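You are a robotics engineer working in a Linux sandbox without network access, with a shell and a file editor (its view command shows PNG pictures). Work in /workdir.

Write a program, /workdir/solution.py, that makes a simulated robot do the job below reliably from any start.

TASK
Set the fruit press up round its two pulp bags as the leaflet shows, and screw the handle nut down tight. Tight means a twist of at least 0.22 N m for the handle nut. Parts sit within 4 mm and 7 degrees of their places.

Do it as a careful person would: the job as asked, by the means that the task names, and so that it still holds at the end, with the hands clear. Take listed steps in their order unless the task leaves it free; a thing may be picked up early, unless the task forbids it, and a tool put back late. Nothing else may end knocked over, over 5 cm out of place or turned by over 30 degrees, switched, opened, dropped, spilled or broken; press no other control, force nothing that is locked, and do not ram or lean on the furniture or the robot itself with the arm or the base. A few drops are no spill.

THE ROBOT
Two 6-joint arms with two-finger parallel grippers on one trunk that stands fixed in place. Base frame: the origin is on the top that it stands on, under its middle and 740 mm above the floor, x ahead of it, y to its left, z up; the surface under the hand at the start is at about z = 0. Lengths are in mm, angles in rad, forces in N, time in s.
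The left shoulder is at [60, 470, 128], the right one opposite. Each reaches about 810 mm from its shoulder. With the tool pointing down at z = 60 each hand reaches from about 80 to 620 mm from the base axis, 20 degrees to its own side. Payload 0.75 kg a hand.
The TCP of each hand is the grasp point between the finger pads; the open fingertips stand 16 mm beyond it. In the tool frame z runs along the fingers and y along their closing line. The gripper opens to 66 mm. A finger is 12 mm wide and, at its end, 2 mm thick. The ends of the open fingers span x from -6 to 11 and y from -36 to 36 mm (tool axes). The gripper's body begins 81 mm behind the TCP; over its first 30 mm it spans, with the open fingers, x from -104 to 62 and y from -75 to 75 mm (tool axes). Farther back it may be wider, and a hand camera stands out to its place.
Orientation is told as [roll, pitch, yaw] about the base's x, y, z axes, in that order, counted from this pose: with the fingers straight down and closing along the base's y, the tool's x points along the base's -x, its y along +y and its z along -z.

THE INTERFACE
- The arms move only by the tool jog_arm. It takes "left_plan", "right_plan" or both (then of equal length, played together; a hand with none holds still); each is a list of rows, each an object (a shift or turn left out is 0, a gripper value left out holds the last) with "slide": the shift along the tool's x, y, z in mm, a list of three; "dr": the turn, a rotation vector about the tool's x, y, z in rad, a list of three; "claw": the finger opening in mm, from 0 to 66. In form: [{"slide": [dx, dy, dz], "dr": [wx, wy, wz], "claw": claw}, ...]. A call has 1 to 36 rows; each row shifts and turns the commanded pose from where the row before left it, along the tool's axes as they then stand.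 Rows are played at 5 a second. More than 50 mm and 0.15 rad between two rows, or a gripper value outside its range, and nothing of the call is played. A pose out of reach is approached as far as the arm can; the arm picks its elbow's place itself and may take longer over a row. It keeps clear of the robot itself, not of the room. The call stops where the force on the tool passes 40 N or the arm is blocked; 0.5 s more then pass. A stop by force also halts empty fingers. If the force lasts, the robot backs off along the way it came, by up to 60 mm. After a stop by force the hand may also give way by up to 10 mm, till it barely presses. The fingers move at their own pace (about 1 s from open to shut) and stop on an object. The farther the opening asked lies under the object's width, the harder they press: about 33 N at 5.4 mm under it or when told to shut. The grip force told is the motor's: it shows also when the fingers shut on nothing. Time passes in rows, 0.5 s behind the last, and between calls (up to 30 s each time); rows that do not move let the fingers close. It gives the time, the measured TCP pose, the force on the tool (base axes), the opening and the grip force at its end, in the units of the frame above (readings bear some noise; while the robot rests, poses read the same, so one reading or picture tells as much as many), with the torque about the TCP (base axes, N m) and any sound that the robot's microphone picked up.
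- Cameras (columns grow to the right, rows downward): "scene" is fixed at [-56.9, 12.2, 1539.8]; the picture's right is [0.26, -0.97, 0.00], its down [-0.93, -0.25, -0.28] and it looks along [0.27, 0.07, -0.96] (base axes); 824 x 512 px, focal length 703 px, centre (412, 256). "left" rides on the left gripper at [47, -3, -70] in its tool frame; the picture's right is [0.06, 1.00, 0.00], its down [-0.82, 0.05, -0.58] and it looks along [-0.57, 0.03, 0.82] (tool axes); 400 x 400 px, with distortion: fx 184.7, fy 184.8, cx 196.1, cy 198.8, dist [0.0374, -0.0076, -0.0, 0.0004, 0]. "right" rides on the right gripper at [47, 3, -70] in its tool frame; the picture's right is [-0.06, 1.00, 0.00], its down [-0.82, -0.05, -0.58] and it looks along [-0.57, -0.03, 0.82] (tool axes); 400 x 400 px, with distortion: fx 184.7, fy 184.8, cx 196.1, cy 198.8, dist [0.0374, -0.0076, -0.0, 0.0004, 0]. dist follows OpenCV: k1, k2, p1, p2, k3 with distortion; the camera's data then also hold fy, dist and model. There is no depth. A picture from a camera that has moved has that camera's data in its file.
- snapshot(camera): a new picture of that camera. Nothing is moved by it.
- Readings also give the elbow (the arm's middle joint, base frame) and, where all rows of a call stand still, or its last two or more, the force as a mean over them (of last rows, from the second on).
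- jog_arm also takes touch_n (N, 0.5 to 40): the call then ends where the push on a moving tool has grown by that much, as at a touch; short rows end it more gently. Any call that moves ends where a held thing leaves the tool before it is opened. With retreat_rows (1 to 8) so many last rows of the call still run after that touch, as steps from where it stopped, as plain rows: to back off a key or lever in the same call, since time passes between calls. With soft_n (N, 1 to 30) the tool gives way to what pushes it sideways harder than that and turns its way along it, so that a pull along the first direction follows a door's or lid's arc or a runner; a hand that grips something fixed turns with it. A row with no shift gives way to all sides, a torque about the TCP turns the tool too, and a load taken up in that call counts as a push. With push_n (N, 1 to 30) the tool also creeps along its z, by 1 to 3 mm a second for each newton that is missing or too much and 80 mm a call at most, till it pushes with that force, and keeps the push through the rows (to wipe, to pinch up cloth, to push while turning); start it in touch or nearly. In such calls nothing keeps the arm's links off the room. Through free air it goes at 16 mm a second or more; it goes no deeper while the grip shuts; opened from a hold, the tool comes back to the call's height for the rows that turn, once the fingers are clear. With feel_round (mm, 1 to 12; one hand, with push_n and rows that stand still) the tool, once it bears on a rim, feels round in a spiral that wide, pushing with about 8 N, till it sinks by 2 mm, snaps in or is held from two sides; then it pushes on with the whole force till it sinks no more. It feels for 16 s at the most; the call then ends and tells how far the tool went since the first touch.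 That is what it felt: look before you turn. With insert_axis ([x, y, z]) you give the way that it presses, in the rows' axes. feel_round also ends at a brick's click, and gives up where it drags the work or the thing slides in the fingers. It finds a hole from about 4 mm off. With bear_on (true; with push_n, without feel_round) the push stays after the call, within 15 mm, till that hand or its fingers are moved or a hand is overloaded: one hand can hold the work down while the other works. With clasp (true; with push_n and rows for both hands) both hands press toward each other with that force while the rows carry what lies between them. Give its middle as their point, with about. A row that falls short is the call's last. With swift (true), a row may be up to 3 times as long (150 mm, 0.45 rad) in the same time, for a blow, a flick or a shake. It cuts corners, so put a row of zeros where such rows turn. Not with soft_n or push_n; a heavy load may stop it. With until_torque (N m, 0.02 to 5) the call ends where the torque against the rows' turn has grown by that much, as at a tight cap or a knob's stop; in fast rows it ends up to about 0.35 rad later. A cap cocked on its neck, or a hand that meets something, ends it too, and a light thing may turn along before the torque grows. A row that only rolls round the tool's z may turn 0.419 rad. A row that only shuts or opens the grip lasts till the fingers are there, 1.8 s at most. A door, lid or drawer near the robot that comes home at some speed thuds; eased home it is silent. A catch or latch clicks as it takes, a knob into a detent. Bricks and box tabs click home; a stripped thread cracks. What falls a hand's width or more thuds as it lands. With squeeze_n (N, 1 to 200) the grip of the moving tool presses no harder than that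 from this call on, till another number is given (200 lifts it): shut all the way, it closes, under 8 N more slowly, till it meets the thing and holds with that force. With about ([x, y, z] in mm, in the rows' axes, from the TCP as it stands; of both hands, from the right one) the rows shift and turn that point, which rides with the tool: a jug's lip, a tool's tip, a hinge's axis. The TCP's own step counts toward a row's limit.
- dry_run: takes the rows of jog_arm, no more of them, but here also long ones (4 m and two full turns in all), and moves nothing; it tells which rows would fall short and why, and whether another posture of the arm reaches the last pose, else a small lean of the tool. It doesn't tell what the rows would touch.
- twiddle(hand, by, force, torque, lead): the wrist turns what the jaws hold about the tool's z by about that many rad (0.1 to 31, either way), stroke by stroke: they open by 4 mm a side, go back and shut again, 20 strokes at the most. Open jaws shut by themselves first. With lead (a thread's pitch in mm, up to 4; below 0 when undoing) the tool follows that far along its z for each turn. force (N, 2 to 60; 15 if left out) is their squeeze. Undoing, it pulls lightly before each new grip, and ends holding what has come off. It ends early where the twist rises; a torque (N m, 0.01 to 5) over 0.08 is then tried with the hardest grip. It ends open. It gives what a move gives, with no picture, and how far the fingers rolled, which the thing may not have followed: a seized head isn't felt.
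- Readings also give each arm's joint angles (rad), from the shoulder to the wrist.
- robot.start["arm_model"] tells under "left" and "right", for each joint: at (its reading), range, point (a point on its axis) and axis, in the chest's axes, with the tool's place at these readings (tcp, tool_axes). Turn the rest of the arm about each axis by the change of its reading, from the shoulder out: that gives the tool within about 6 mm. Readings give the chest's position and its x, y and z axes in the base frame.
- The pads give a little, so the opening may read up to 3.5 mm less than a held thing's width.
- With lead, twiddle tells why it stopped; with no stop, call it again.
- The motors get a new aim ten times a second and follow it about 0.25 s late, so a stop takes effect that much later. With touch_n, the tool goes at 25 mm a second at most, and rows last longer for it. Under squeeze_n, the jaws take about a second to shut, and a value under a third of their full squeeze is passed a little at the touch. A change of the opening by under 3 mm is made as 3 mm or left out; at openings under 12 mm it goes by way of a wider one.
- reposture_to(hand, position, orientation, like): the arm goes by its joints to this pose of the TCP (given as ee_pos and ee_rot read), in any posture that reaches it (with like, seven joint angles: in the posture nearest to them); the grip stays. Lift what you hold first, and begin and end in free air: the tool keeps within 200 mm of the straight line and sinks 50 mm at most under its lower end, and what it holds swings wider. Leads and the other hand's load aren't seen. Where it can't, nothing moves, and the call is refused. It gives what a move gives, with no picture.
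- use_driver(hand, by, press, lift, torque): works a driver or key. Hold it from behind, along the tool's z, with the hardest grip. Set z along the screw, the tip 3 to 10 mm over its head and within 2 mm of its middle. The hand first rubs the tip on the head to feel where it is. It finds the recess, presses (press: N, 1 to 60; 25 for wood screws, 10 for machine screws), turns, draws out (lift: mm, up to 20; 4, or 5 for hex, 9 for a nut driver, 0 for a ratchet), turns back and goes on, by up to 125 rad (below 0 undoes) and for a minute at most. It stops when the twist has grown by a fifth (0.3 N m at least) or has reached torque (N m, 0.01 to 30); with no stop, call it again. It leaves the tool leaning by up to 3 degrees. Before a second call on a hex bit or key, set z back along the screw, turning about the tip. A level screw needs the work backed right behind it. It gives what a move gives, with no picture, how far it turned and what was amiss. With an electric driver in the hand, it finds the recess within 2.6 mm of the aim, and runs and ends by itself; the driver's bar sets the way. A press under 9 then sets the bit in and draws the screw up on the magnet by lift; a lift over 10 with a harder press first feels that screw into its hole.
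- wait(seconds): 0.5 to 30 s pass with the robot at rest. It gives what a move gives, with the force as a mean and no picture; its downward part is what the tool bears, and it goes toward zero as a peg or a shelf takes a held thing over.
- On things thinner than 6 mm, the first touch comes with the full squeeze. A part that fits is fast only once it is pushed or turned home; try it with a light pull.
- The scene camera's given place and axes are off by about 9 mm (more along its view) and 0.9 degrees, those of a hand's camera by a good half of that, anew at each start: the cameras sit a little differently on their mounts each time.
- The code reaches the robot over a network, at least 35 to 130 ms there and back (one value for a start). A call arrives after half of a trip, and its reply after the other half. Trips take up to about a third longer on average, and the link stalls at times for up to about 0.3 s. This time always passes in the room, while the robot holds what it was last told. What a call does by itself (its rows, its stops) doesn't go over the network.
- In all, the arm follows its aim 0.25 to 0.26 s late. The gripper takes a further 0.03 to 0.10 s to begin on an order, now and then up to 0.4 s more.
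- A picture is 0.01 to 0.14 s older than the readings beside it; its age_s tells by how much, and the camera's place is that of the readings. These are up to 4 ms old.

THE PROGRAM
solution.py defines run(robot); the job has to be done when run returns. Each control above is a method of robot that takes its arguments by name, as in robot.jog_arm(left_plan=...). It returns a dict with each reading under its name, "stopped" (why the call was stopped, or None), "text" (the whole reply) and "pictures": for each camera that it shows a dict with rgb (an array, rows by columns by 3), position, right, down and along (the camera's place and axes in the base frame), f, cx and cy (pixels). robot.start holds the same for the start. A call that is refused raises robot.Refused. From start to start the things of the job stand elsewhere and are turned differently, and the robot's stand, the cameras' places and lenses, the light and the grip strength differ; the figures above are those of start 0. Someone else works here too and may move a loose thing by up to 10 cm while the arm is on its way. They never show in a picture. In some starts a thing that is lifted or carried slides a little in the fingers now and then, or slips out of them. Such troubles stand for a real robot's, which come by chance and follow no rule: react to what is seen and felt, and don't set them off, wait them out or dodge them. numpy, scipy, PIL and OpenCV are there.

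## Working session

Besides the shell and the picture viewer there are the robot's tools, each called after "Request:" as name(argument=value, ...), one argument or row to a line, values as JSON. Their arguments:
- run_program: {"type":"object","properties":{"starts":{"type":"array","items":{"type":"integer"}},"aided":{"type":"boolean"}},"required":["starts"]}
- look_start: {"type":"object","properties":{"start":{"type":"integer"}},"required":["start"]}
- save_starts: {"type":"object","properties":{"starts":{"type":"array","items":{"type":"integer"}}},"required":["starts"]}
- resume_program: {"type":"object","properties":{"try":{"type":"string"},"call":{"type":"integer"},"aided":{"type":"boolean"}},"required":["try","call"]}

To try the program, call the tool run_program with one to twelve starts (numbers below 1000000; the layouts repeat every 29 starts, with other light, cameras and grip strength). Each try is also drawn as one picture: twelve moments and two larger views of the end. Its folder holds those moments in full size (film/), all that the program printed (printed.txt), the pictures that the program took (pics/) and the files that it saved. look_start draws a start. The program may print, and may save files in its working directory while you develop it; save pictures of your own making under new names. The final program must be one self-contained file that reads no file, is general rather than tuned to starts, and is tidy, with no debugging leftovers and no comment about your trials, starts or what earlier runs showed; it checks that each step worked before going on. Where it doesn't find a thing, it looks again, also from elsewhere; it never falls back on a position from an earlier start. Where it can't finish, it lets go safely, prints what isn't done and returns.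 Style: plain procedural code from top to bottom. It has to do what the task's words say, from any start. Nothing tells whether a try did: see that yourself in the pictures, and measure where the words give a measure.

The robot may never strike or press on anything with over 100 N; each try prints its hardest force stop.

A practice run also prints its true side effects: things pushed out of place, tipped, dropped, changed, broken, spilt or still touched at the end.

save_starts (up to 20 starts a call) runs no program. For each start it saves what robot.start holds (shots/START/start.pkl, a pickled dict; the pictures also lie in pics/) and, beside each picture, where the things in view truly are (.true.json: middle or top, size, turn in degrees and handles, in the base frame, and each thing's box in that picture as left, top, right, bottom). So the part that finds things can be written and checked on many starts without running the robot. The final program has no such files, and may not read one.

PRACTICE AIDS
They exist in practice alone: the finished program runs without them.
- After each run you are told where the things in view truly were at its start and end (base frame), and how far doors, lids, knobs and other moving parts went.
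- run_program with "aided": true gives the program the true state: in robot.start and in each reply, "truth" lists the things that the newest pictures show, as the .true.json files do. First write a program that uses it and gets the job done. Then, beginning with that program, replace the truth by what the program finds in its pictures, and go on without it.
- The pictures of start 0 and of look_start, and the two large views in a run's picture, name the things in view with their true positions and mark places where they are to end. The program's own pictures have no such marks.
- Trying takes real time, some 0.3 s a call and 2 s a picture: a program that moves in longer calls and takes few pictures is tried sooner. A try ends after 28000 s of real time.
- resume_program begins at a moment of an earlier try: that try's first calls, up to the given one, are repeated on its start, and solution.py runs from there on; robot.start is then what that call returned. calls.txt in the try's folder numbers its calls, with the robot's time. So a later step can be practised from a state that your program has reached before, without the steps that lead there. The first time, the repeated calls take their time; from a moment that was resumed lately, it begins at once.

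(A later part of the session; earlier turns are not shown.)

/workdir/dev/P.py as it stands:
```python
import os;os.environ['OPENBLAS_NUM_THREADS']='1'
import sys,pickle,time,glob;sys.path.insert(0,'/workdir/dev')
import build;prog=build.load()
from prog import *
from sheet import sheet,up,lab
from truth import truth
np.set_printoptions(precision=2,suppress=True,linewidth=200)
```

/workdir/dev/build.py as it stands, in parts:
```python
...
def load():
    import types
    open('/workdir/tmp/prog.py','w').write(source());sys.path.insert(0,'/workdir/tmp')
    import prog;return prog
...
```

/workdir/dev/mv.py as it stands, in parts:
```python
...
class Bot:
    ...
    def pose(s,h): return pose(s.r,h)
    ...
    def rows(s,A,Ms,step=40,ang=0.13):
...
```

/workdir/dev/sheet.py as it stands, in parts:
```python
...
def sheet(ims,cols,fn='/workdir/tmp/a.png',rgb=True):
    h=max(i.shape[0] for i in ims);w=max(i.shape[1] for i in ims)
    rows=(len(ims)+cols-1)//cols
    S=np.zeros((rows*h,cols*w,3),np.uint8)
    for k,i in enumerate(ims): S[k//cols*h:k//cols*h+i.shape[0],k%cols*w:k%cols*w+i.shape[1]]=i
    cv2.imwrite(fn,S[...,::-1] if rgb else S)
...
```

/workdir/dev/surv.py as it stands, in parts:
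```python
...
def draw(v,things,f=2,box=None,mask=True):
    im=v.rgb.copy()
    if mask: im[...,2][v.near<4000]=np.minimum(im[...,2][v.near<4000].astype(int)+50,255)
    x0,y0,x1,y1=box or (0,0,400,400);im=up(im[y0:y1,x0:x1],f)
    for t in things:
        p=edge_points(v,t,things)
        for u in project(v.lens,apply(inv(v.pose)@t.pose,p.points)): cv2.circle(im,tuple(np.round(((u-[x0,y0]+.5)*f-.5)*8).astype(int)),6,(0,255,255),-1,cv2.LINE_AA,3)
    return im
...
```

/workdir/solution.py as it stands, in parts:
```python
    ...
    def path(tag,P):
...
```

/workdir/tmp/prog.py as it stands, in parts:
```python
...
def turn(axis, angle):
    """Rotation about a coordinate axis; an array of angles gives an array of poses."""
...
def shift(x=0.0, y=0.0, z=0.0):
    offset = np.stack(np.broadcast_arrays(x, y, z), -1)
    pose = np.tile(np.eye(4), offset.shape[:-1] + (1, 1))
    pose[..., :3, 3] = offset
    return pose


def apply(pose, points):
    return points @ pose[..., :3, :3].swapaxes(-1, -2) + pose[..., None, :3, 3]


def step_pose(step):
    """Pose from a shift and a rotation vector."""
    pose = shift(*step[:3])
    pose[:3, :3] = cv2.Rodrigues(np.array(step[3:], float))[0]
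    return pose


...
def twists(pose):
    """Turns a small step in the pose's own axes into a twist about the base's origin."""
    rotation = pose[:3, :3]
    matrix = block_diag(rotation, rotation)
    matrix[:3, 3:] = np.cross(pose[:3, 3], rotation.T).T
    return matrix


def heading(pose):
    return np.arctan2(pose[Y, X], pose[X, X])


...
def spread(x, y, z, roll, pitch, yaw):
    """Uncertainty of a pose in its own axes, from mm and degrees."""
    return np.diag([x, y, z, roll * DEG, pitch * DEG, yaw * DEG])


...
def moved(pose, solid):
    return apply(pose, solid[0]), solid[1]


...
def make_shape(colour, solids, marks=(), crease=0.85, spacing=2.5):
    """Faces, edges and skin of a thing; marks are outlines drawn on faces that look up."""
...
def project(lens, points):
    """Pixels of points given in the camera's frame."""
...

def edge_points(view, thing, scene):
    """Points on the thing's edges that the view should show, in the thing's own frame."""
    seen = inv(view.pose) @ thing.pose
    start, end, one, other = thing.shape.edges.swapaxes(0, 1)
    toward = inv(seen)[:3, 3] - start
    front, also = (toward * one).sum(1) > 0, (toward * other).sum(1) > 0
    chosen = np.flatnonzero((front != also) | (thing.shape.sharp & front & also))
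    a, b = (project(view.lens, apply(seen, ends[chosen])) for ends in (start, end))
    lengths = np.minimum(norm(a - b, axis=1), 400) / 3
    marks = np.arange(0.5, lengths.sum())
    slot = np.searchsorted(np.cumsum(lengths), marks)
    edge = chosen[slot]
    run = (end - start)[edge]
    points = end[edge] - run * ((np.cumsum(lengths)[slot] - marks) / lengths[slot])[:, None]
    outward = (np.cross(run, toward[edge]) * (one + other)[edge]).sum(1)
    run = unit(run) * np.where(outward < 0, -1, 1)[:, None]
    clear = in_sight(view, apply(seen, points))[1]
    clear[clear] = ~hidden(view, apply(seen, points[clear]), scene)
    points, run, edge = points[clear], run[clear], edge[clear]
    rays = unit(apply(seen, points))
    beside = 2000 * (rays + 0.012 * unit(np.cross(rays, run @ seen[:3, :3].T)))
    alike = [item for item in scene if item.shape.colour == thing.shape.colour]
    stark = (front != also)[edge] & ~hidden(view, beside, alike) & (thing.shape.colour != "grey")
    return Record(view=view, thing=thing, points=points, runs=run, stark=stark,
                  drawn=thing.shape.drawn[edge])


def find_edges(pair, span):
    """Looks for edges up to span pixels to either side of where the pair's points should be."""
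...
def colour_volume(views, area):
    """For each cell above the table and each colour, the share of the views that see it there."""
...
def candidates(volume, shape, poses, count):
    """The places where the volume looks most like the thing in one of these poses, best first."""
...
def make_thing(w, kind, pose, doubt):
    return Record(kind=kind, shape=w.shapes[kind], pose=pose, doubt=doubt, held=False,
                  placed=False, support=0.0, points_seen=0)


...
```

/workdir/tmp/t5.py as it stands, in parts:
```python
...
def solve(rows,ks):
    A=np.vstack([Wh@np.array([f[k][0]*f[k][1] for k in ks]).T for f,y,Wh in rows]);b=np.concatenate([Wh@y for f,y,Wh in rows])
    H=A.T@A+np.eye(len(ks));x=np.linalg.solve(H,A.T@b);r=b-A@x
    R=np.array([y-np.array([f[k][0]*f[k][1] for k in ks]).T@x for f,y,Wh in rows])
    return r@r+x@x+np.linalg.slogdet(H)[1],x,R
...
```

View /workdir/tmp/a.png

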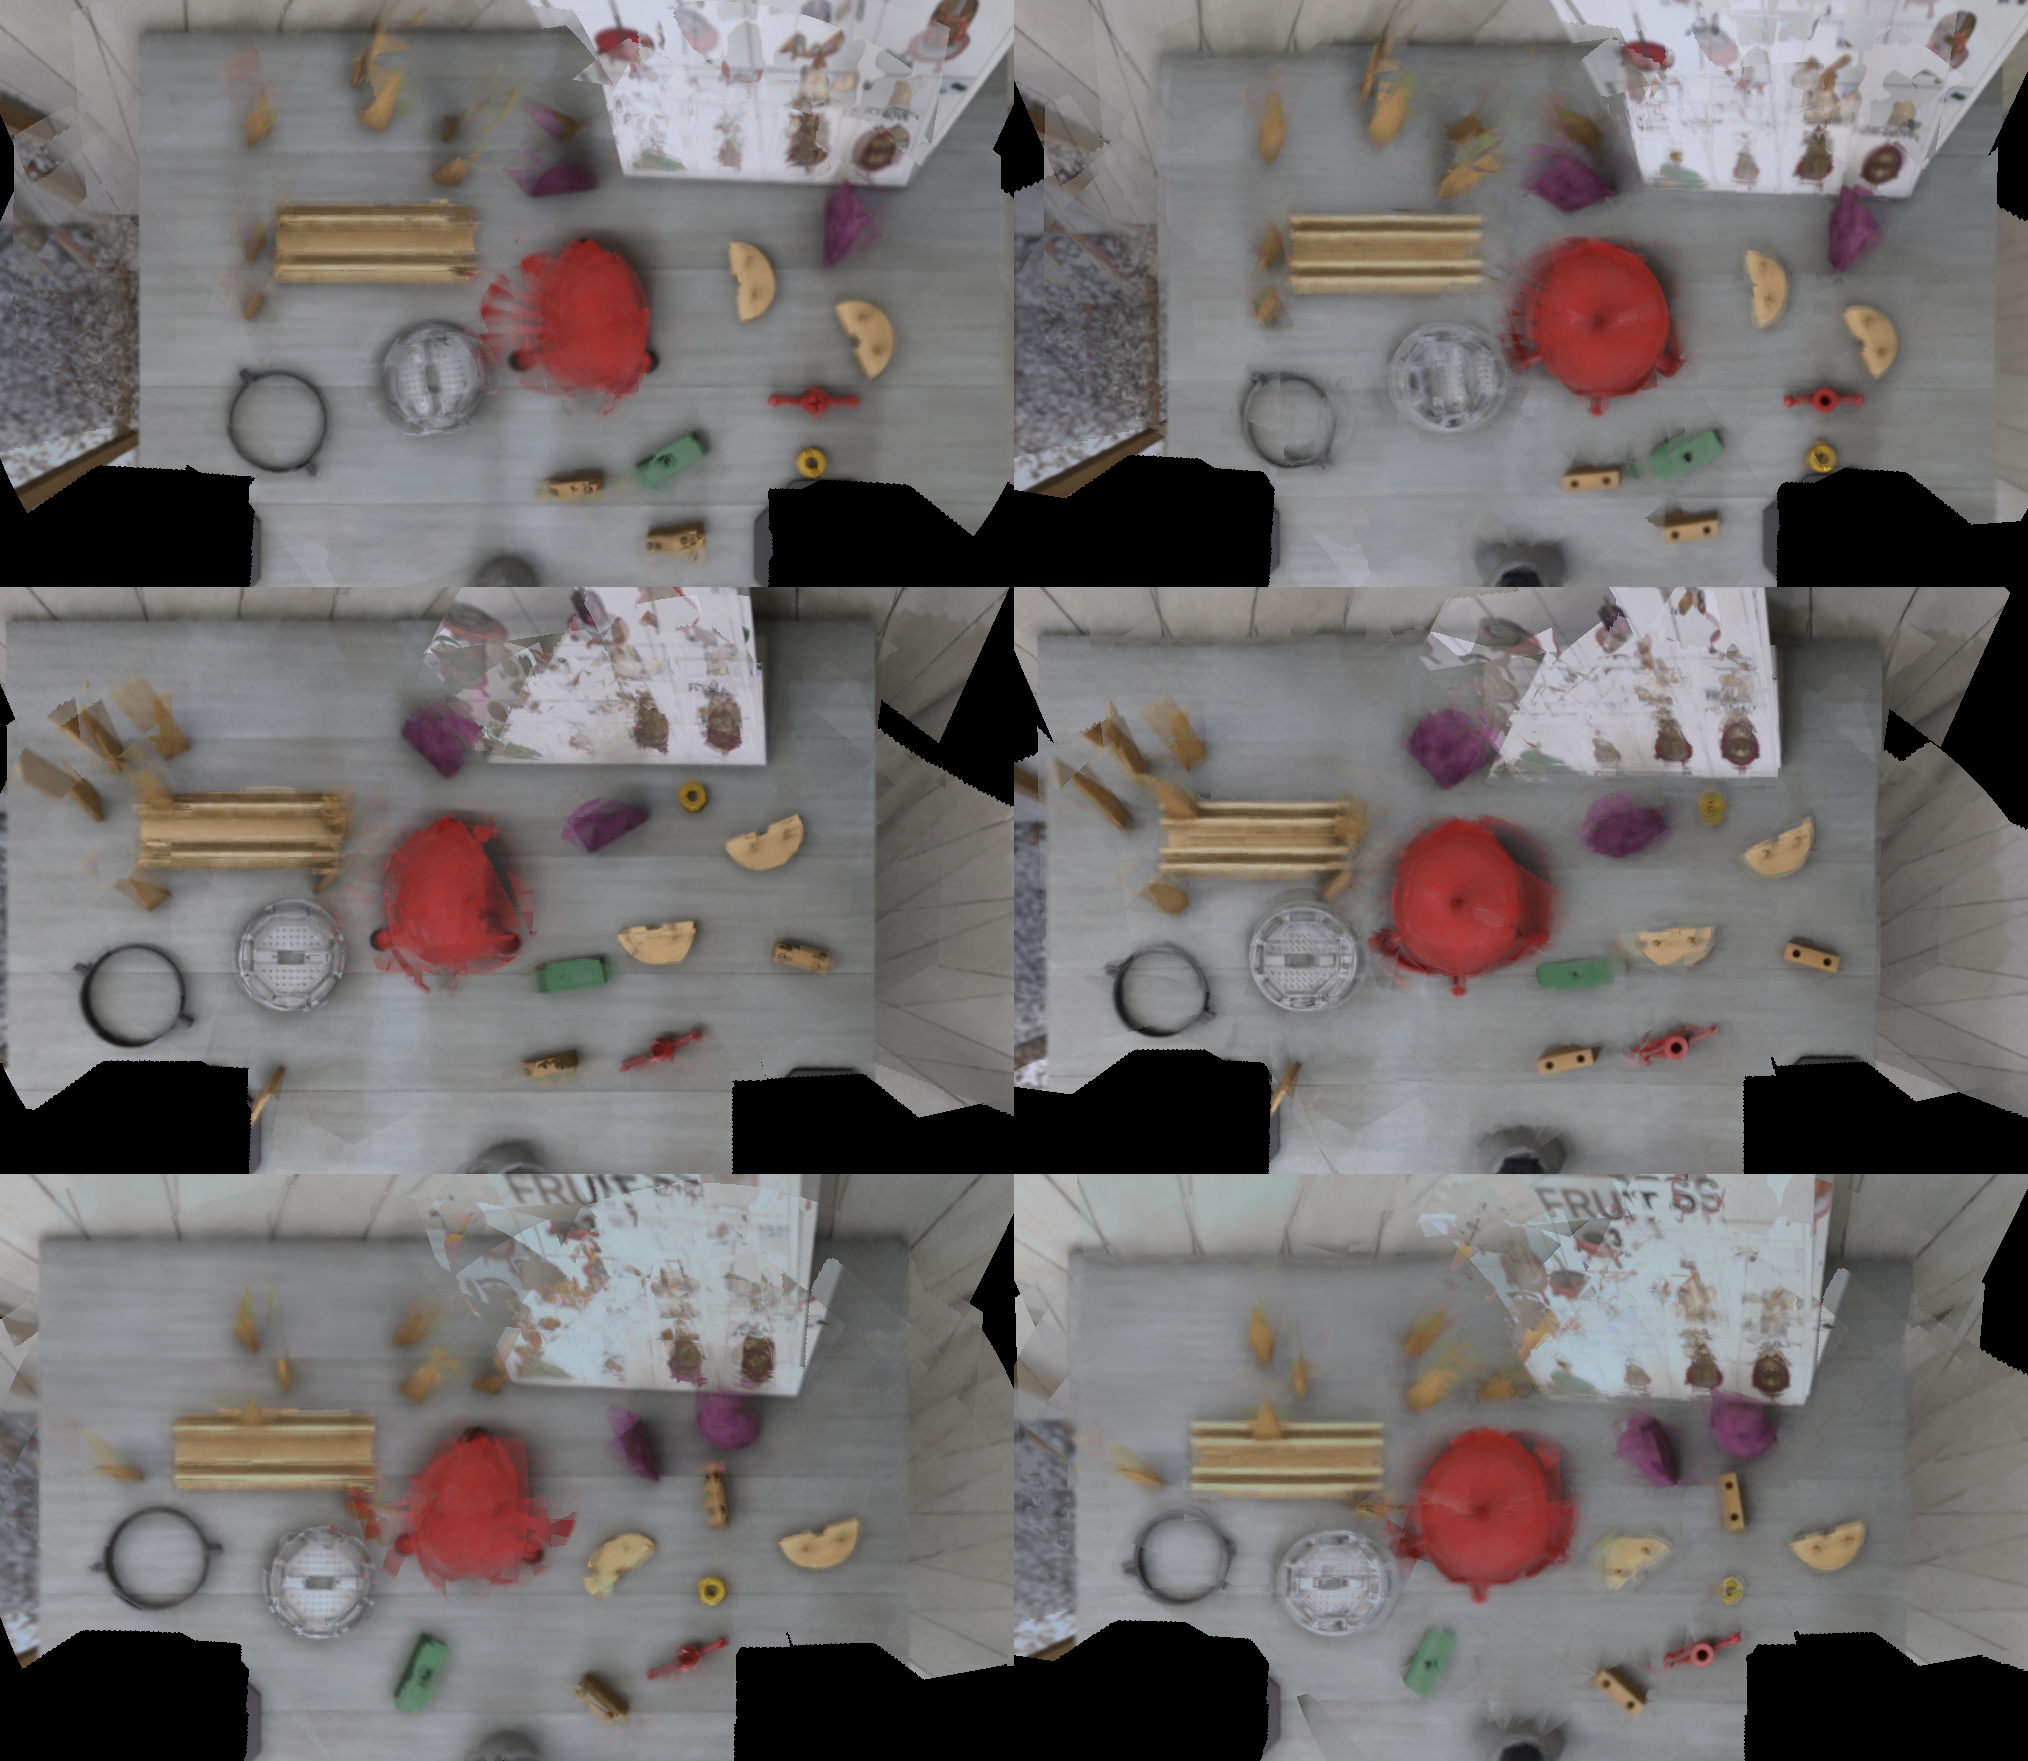

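```bash
cd /workdir && cat > tmp/u5.py <<'E'
import sys;sys.path.insert(0,'dev')
from surv import *
w,V,T=pickle.load(open('tmp/tru21.pkl','rb'))
ims=[]
c=np.array([514,194.,15])
for i in (0,1,4,6,8,9,11,16):
    v=V[i];u=project(v.lens,apply(inv(v.pose),c)[0]).astype(int);x0,y0=np.clip(u-90,0,220)
    ims.append(lab(up(v.rgb[y0:y0+180,x0:x0+180],2.6),str(i)))
sheet(ims,4)
E
python tmp/u5.py
```

```text
(no output)
```

View /workdir/tmp/a.png

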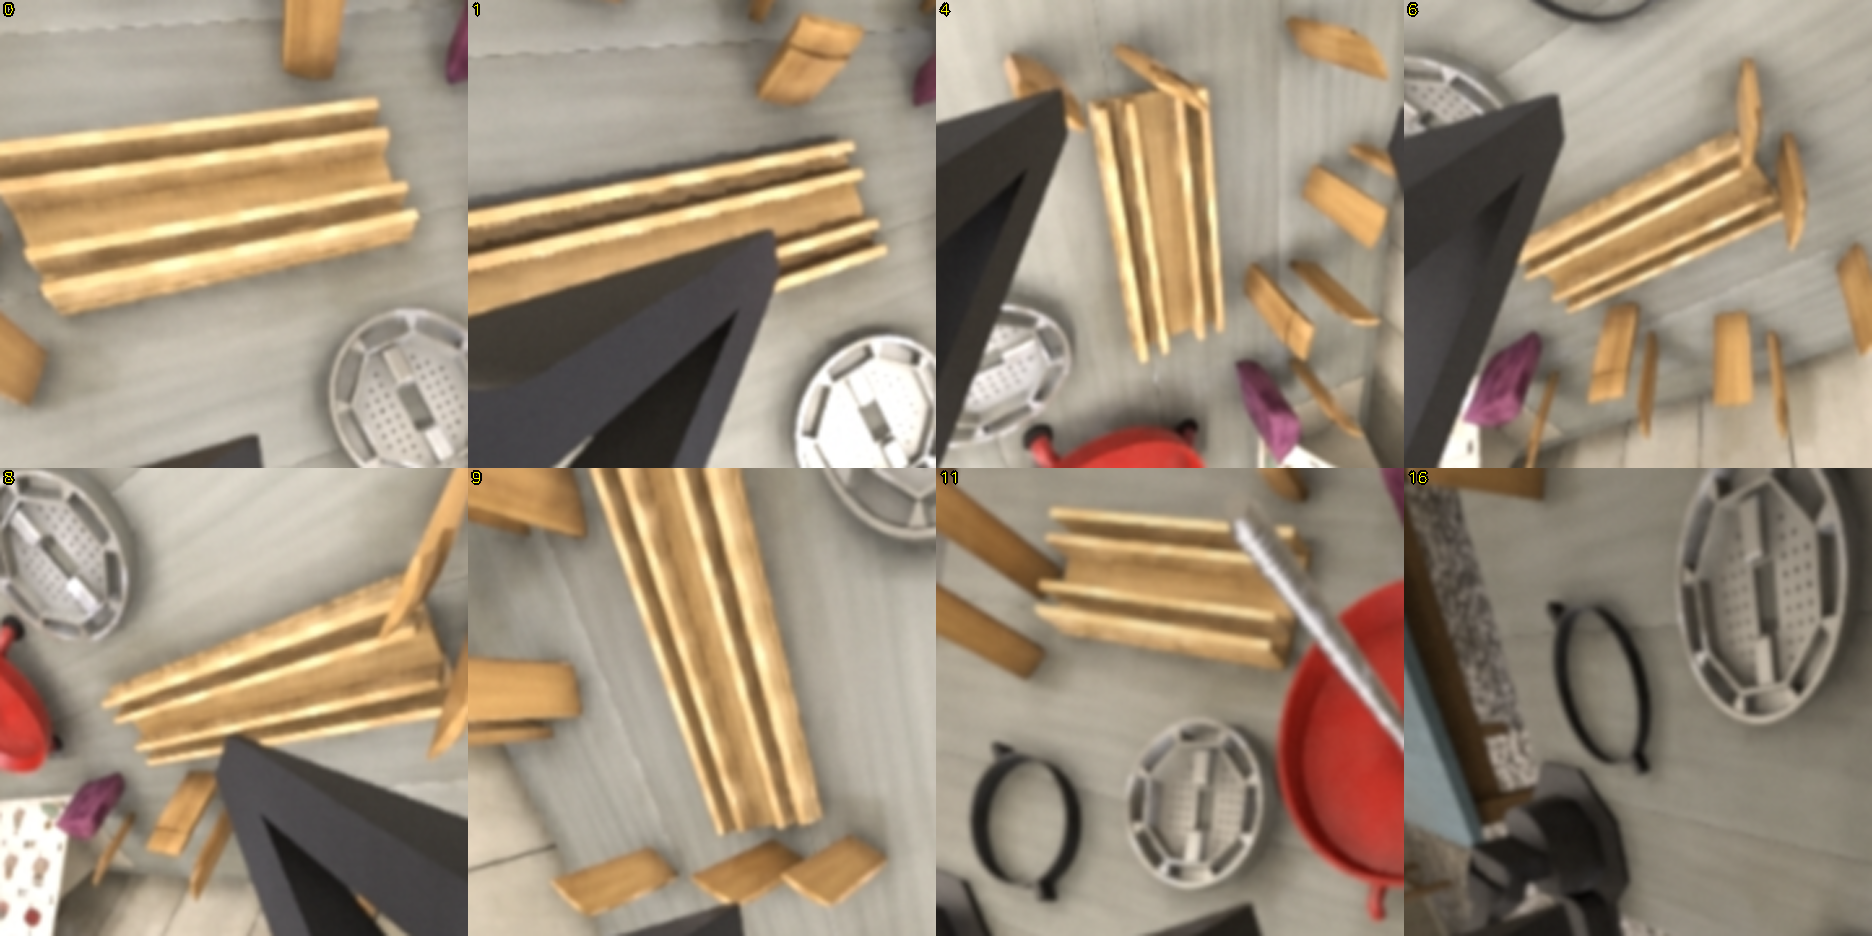

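```bash
cd /workdir && cat > dev/shapefit.py <<'E'
"""dev: refine shape parameters over many (views, things) sets."""
from surv import *
import inspect
src=inspect.getsource(prog.edge_points).replace("drawn=thing.shape.drawn[edge])","drawn=thing.shape.drawn[edge],edge=edge)").replace("def edge_points","def edge_points2")
exec(src,prog.__dict__)
def shapefit(make,p0,sets,kind,spans=(6,4,3,2,2,2),prior=3.,free=None,verbose=True):
    """sets: list of (views, things); views' poses fixed; things of the kind get x,y,yaw (or their doubt) free."""
    names=list(p0);p=np.array([p0[n] for n in names],float);pi=p.copy()
    th=[(V,T,t) for V,T in sets for t in T if t.kind==kind]
    for span in spans:
        S=make(**dict(zip(names,p)));dE=[]
        for i in range(len(p)):
            q=p.copy();q[i]+=1e-3;dE.append((make(**dict(zip(names,q))).edges[:,:2]-S.edges[:,:2])/1e-3)
        dE=np.array(dE);rows=[]
        for V,T,t in th: t.shape=S
        for k,(V,T,t) in enumerate(th):
            for v in V:
                pr=prog.edge_points2(v,t,T)
                if len(pr.points)<6: continue
                find_edges(pr,span);a,b=S.edges[pr.edge,0],S.edges[pr.edge,1];f=(norm(pr.points-a,axis=1)/norm(b-a,axis=1))[:,None]
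                d=(dE[:,pr.edge,0]*(1-f)+dE[:,pr.edge,1]*f)@t.pose[:3,:3].T
                rows.append((k,pr,np.einsum('pnk,nk->np',d,pr.rates[:,:3]),pr.rates@twists(t.pose)@t.doubt))
        n=len(p);x=np.zeros(n+6*len(th))
        for blur in np.geomspace(span/2,max(span/5,.5),4):
            H=np.eye(len(x));H[:n,:n]/=prior**2;g=-x.copy();g[:n]=(pi-p-x[:n])/prior**2;sup=[]
            for k,pr,A,B in rows:
                idx=np.r_[:n,n+6*k:n+6*k+6];J=np.c_[A,B];miss=pr.offsets-(J@x[idx])[:,None];s=np.maximum(blur,pr.noise)
                votes=pr.worth*np.exp(-.5*(miss/s[:,None])**2);tot=votes.sum(1);wt=min(1,80/len(tot))/(tot+.3)/s**2
                H[np.ix_(idx,idx)]+=J.T@(J*(wt*tot)[:,None]);g[idx]+=J.T@(wt*(votes*miss).sum(1));sup.append(np.minimum(votes.max(1)/.5,1))
            x+=np.linalg.solve(H,g)
        p=p+x[:n]
        for k,(V,T,t) in enumerate(th): t.pose=t.pose@step_pose(t.doubt@x[n+6*k:n+6*k+6])
    sd=np.sqrt(np.diag(inv(H))[:n])
    if verbose: print(kind,'support %.2f'%np.concatenate(sup).mean(),', '.join(f'{a}={b:.2f}({c:.2f})' for a,b,c in zip(names,p,sd)))
    return dict(zip(names,p))
E
cat > tmp/u6.py <<'E'
import sys;sys.path.insert(0,'dev')
from shapefit import *
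def rack(L=145,a=52,b=27,t=5,h=32,f=8):
    return make_shape('wood',[box(a+t-.3,L-.01,0,f)]+[box(t,L,0,h,(x,0)) for x in (-a,-b,b,a)],spacing=4)
def leaf(W=210,H=297,ang=32,z=1,t=1):
    return make_shape('grey',[moved(shift(0,0,z)@turn(Y,ang*DEG),box(t,W,0,H))],spacing=6)
sets=[]
for s,(lx,ly,la) in ((21,(610,-390,-2)),(9,(615,-180,0)),(2,(565,-230,-3))):
    w,V,T=pickle.load(open(f'tmp/tru{s}.pkl','rb'))
    vol=colour_volume(V,((300,700),(0,700)));c=candidates(vol,rack(),turn(Z,np.arange(-6,7,3)*DEG),1);print(c[0][0],c[0][1][:2,3],heading(c[0][1])/DEG)
    T.append(make_thing(w,'rack',c[0][1],spread(5,5,.01,.01,.01,3)));T.append(make_thing(w,'leaflet',shift(lx,ly)@turn(Z,la*DEG),spread(10,10,.01,.01,.01,3)));sets.append((V,T))
shapefit(rack,dict(L=145,a=52,b=27,t=5,h=32,f=8),sets,'rack',prior=8)
shapefit(leaf,dict(W=210,H=297,ang=32),sets,'leaflet',spans=(14,10,8,6,4,3,2),prior=8)
for V,T in sets: print([(t.pose[:2,3],heading(t.pose)/DEG) for t in T[-2:]],T[0].pose[:2,3])
V,T=sets[0];sheet([draw(V[i],T[-2:],1.6) for i in (0,1,12,13,14,19)],3)
E
python tmp/u6.py
```

```text
0.42800444 [504. 200.] -3.0
0.35329548 [508. 396.] -6.0
0.43676272 [464. 348.] 0.0
rack support 0.21 L=144.97(0.16), a=45.93(0.07), b=30.43(0.07), t=3.90(0.05), h=27.84(0.13), f=7.74(0.31)
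leaflet support 0.73 W=211.15(0.04), H=296.46(0.05), ang=29.27(0.02)
[(array([505.37, 200.93]), np.float64(-2.1491580435463096)), (array([ 609.55, -386.05]), np.float64(-2.2124629997349716))] [ 394.59 -114.99]
[(array([506.25, 402.18]), np.float64(-2.294828054438303)), (array([ 615.44, -177.6 ]), np.float64(-0.3297350266116471))] [404.86  90.58]
[(array([459.55, 350.62]), np.float64(0.06610868894918075)), (array([ 557.26, -221.67]), np.float64(-2.864038792354561))] [374.23  53.98]
```

View /workdir/tmp/a.png

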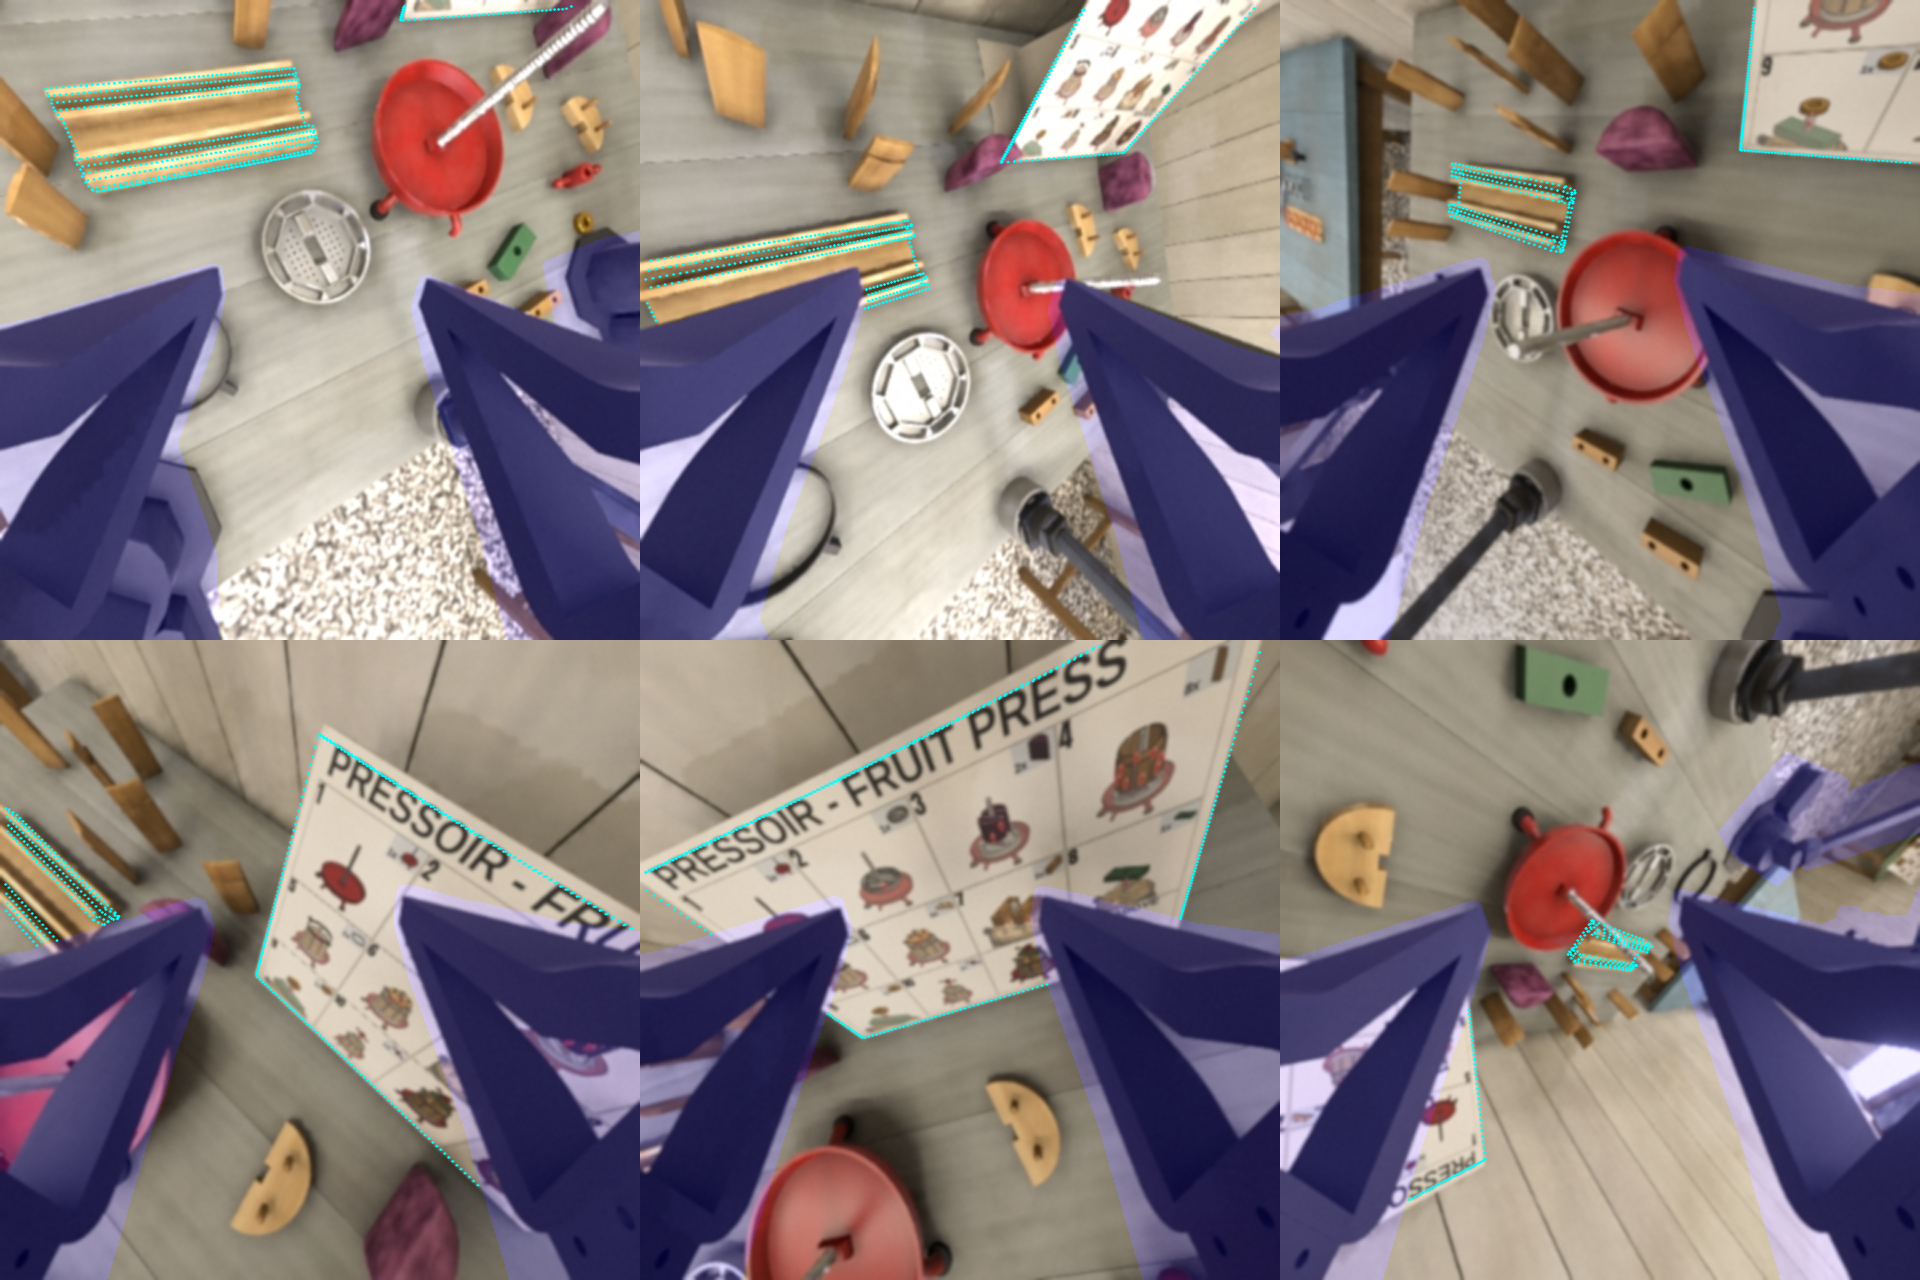

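```bash
cd /workdir && sed -i "s/return make_shape('wood',\[box(a+t-.3/return make_shape('any',[box(a+t-.3/; s/^sets=\[\]/prog.TINTS['any']=(0,999,1e-3,99);sets=[]/; s/candidates(vol,rack(),/candidates(vol,w.shapes['rack'],/; s/dict(L=145,a=52,b=27,t=5,h=32,f=8)/dict(L=145,a=50,b=26,t=4,h=34,f=8)/; s/dict(W=210,H=297,ang=32)/dict(W=211,H=306,ang=30)/; s/spans=(14,10,8,6,4,3,2)/spans=(8,4,3,2,2)/; s/for i in (0,1,12,13,14,19)\],3)/for i in (0,1,9,13)],2)/" tmp/u6.py && sed -i "s/(610,-390,-2)/(609.5,-386,-2.2)/; s/(615,-180,0)/(615.4,-177.6,-.3)/; s/(565,-230,-3)/(557.3,-221.7,-2.9)/" tmp/u6.py && python tmp/u6.py
```

```text
0.41215104 [508. 196.] 0.0
0.3559459 [508. 392.] 0.0
0.44329843 [460. 344.] 0.0
rack support 0.64 L=145.94(0.14), a=46.17(0.04), b=22.23(0.04), t=4.27(0.03), h=28.48(0.08), f=0.07(0.27)
leaflet support 0.77 W=211.11(0.04), H=303.73(0.04), ang=29.42(0.02)
[(array([509.32, 200.41]), np.float64(-0.01797583811050664)), (array([ 609.13, -386.01]), np.float64(-2.2344767822279024))] [ 394.59 -114.99]
[(array([509.72, 401.79]), np.float64(-0.03298209650280048)), (array([ 615.52, -177.81]), np.float64(-0.20499697709318307))] [404.86  90.58]
[(array([459.39, 350.62]), np.float64(0.0569341976932119)), (array([ 557.81, -222.02]), np.float64(-2.6249807455615404))] [374.23  53.98]
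```

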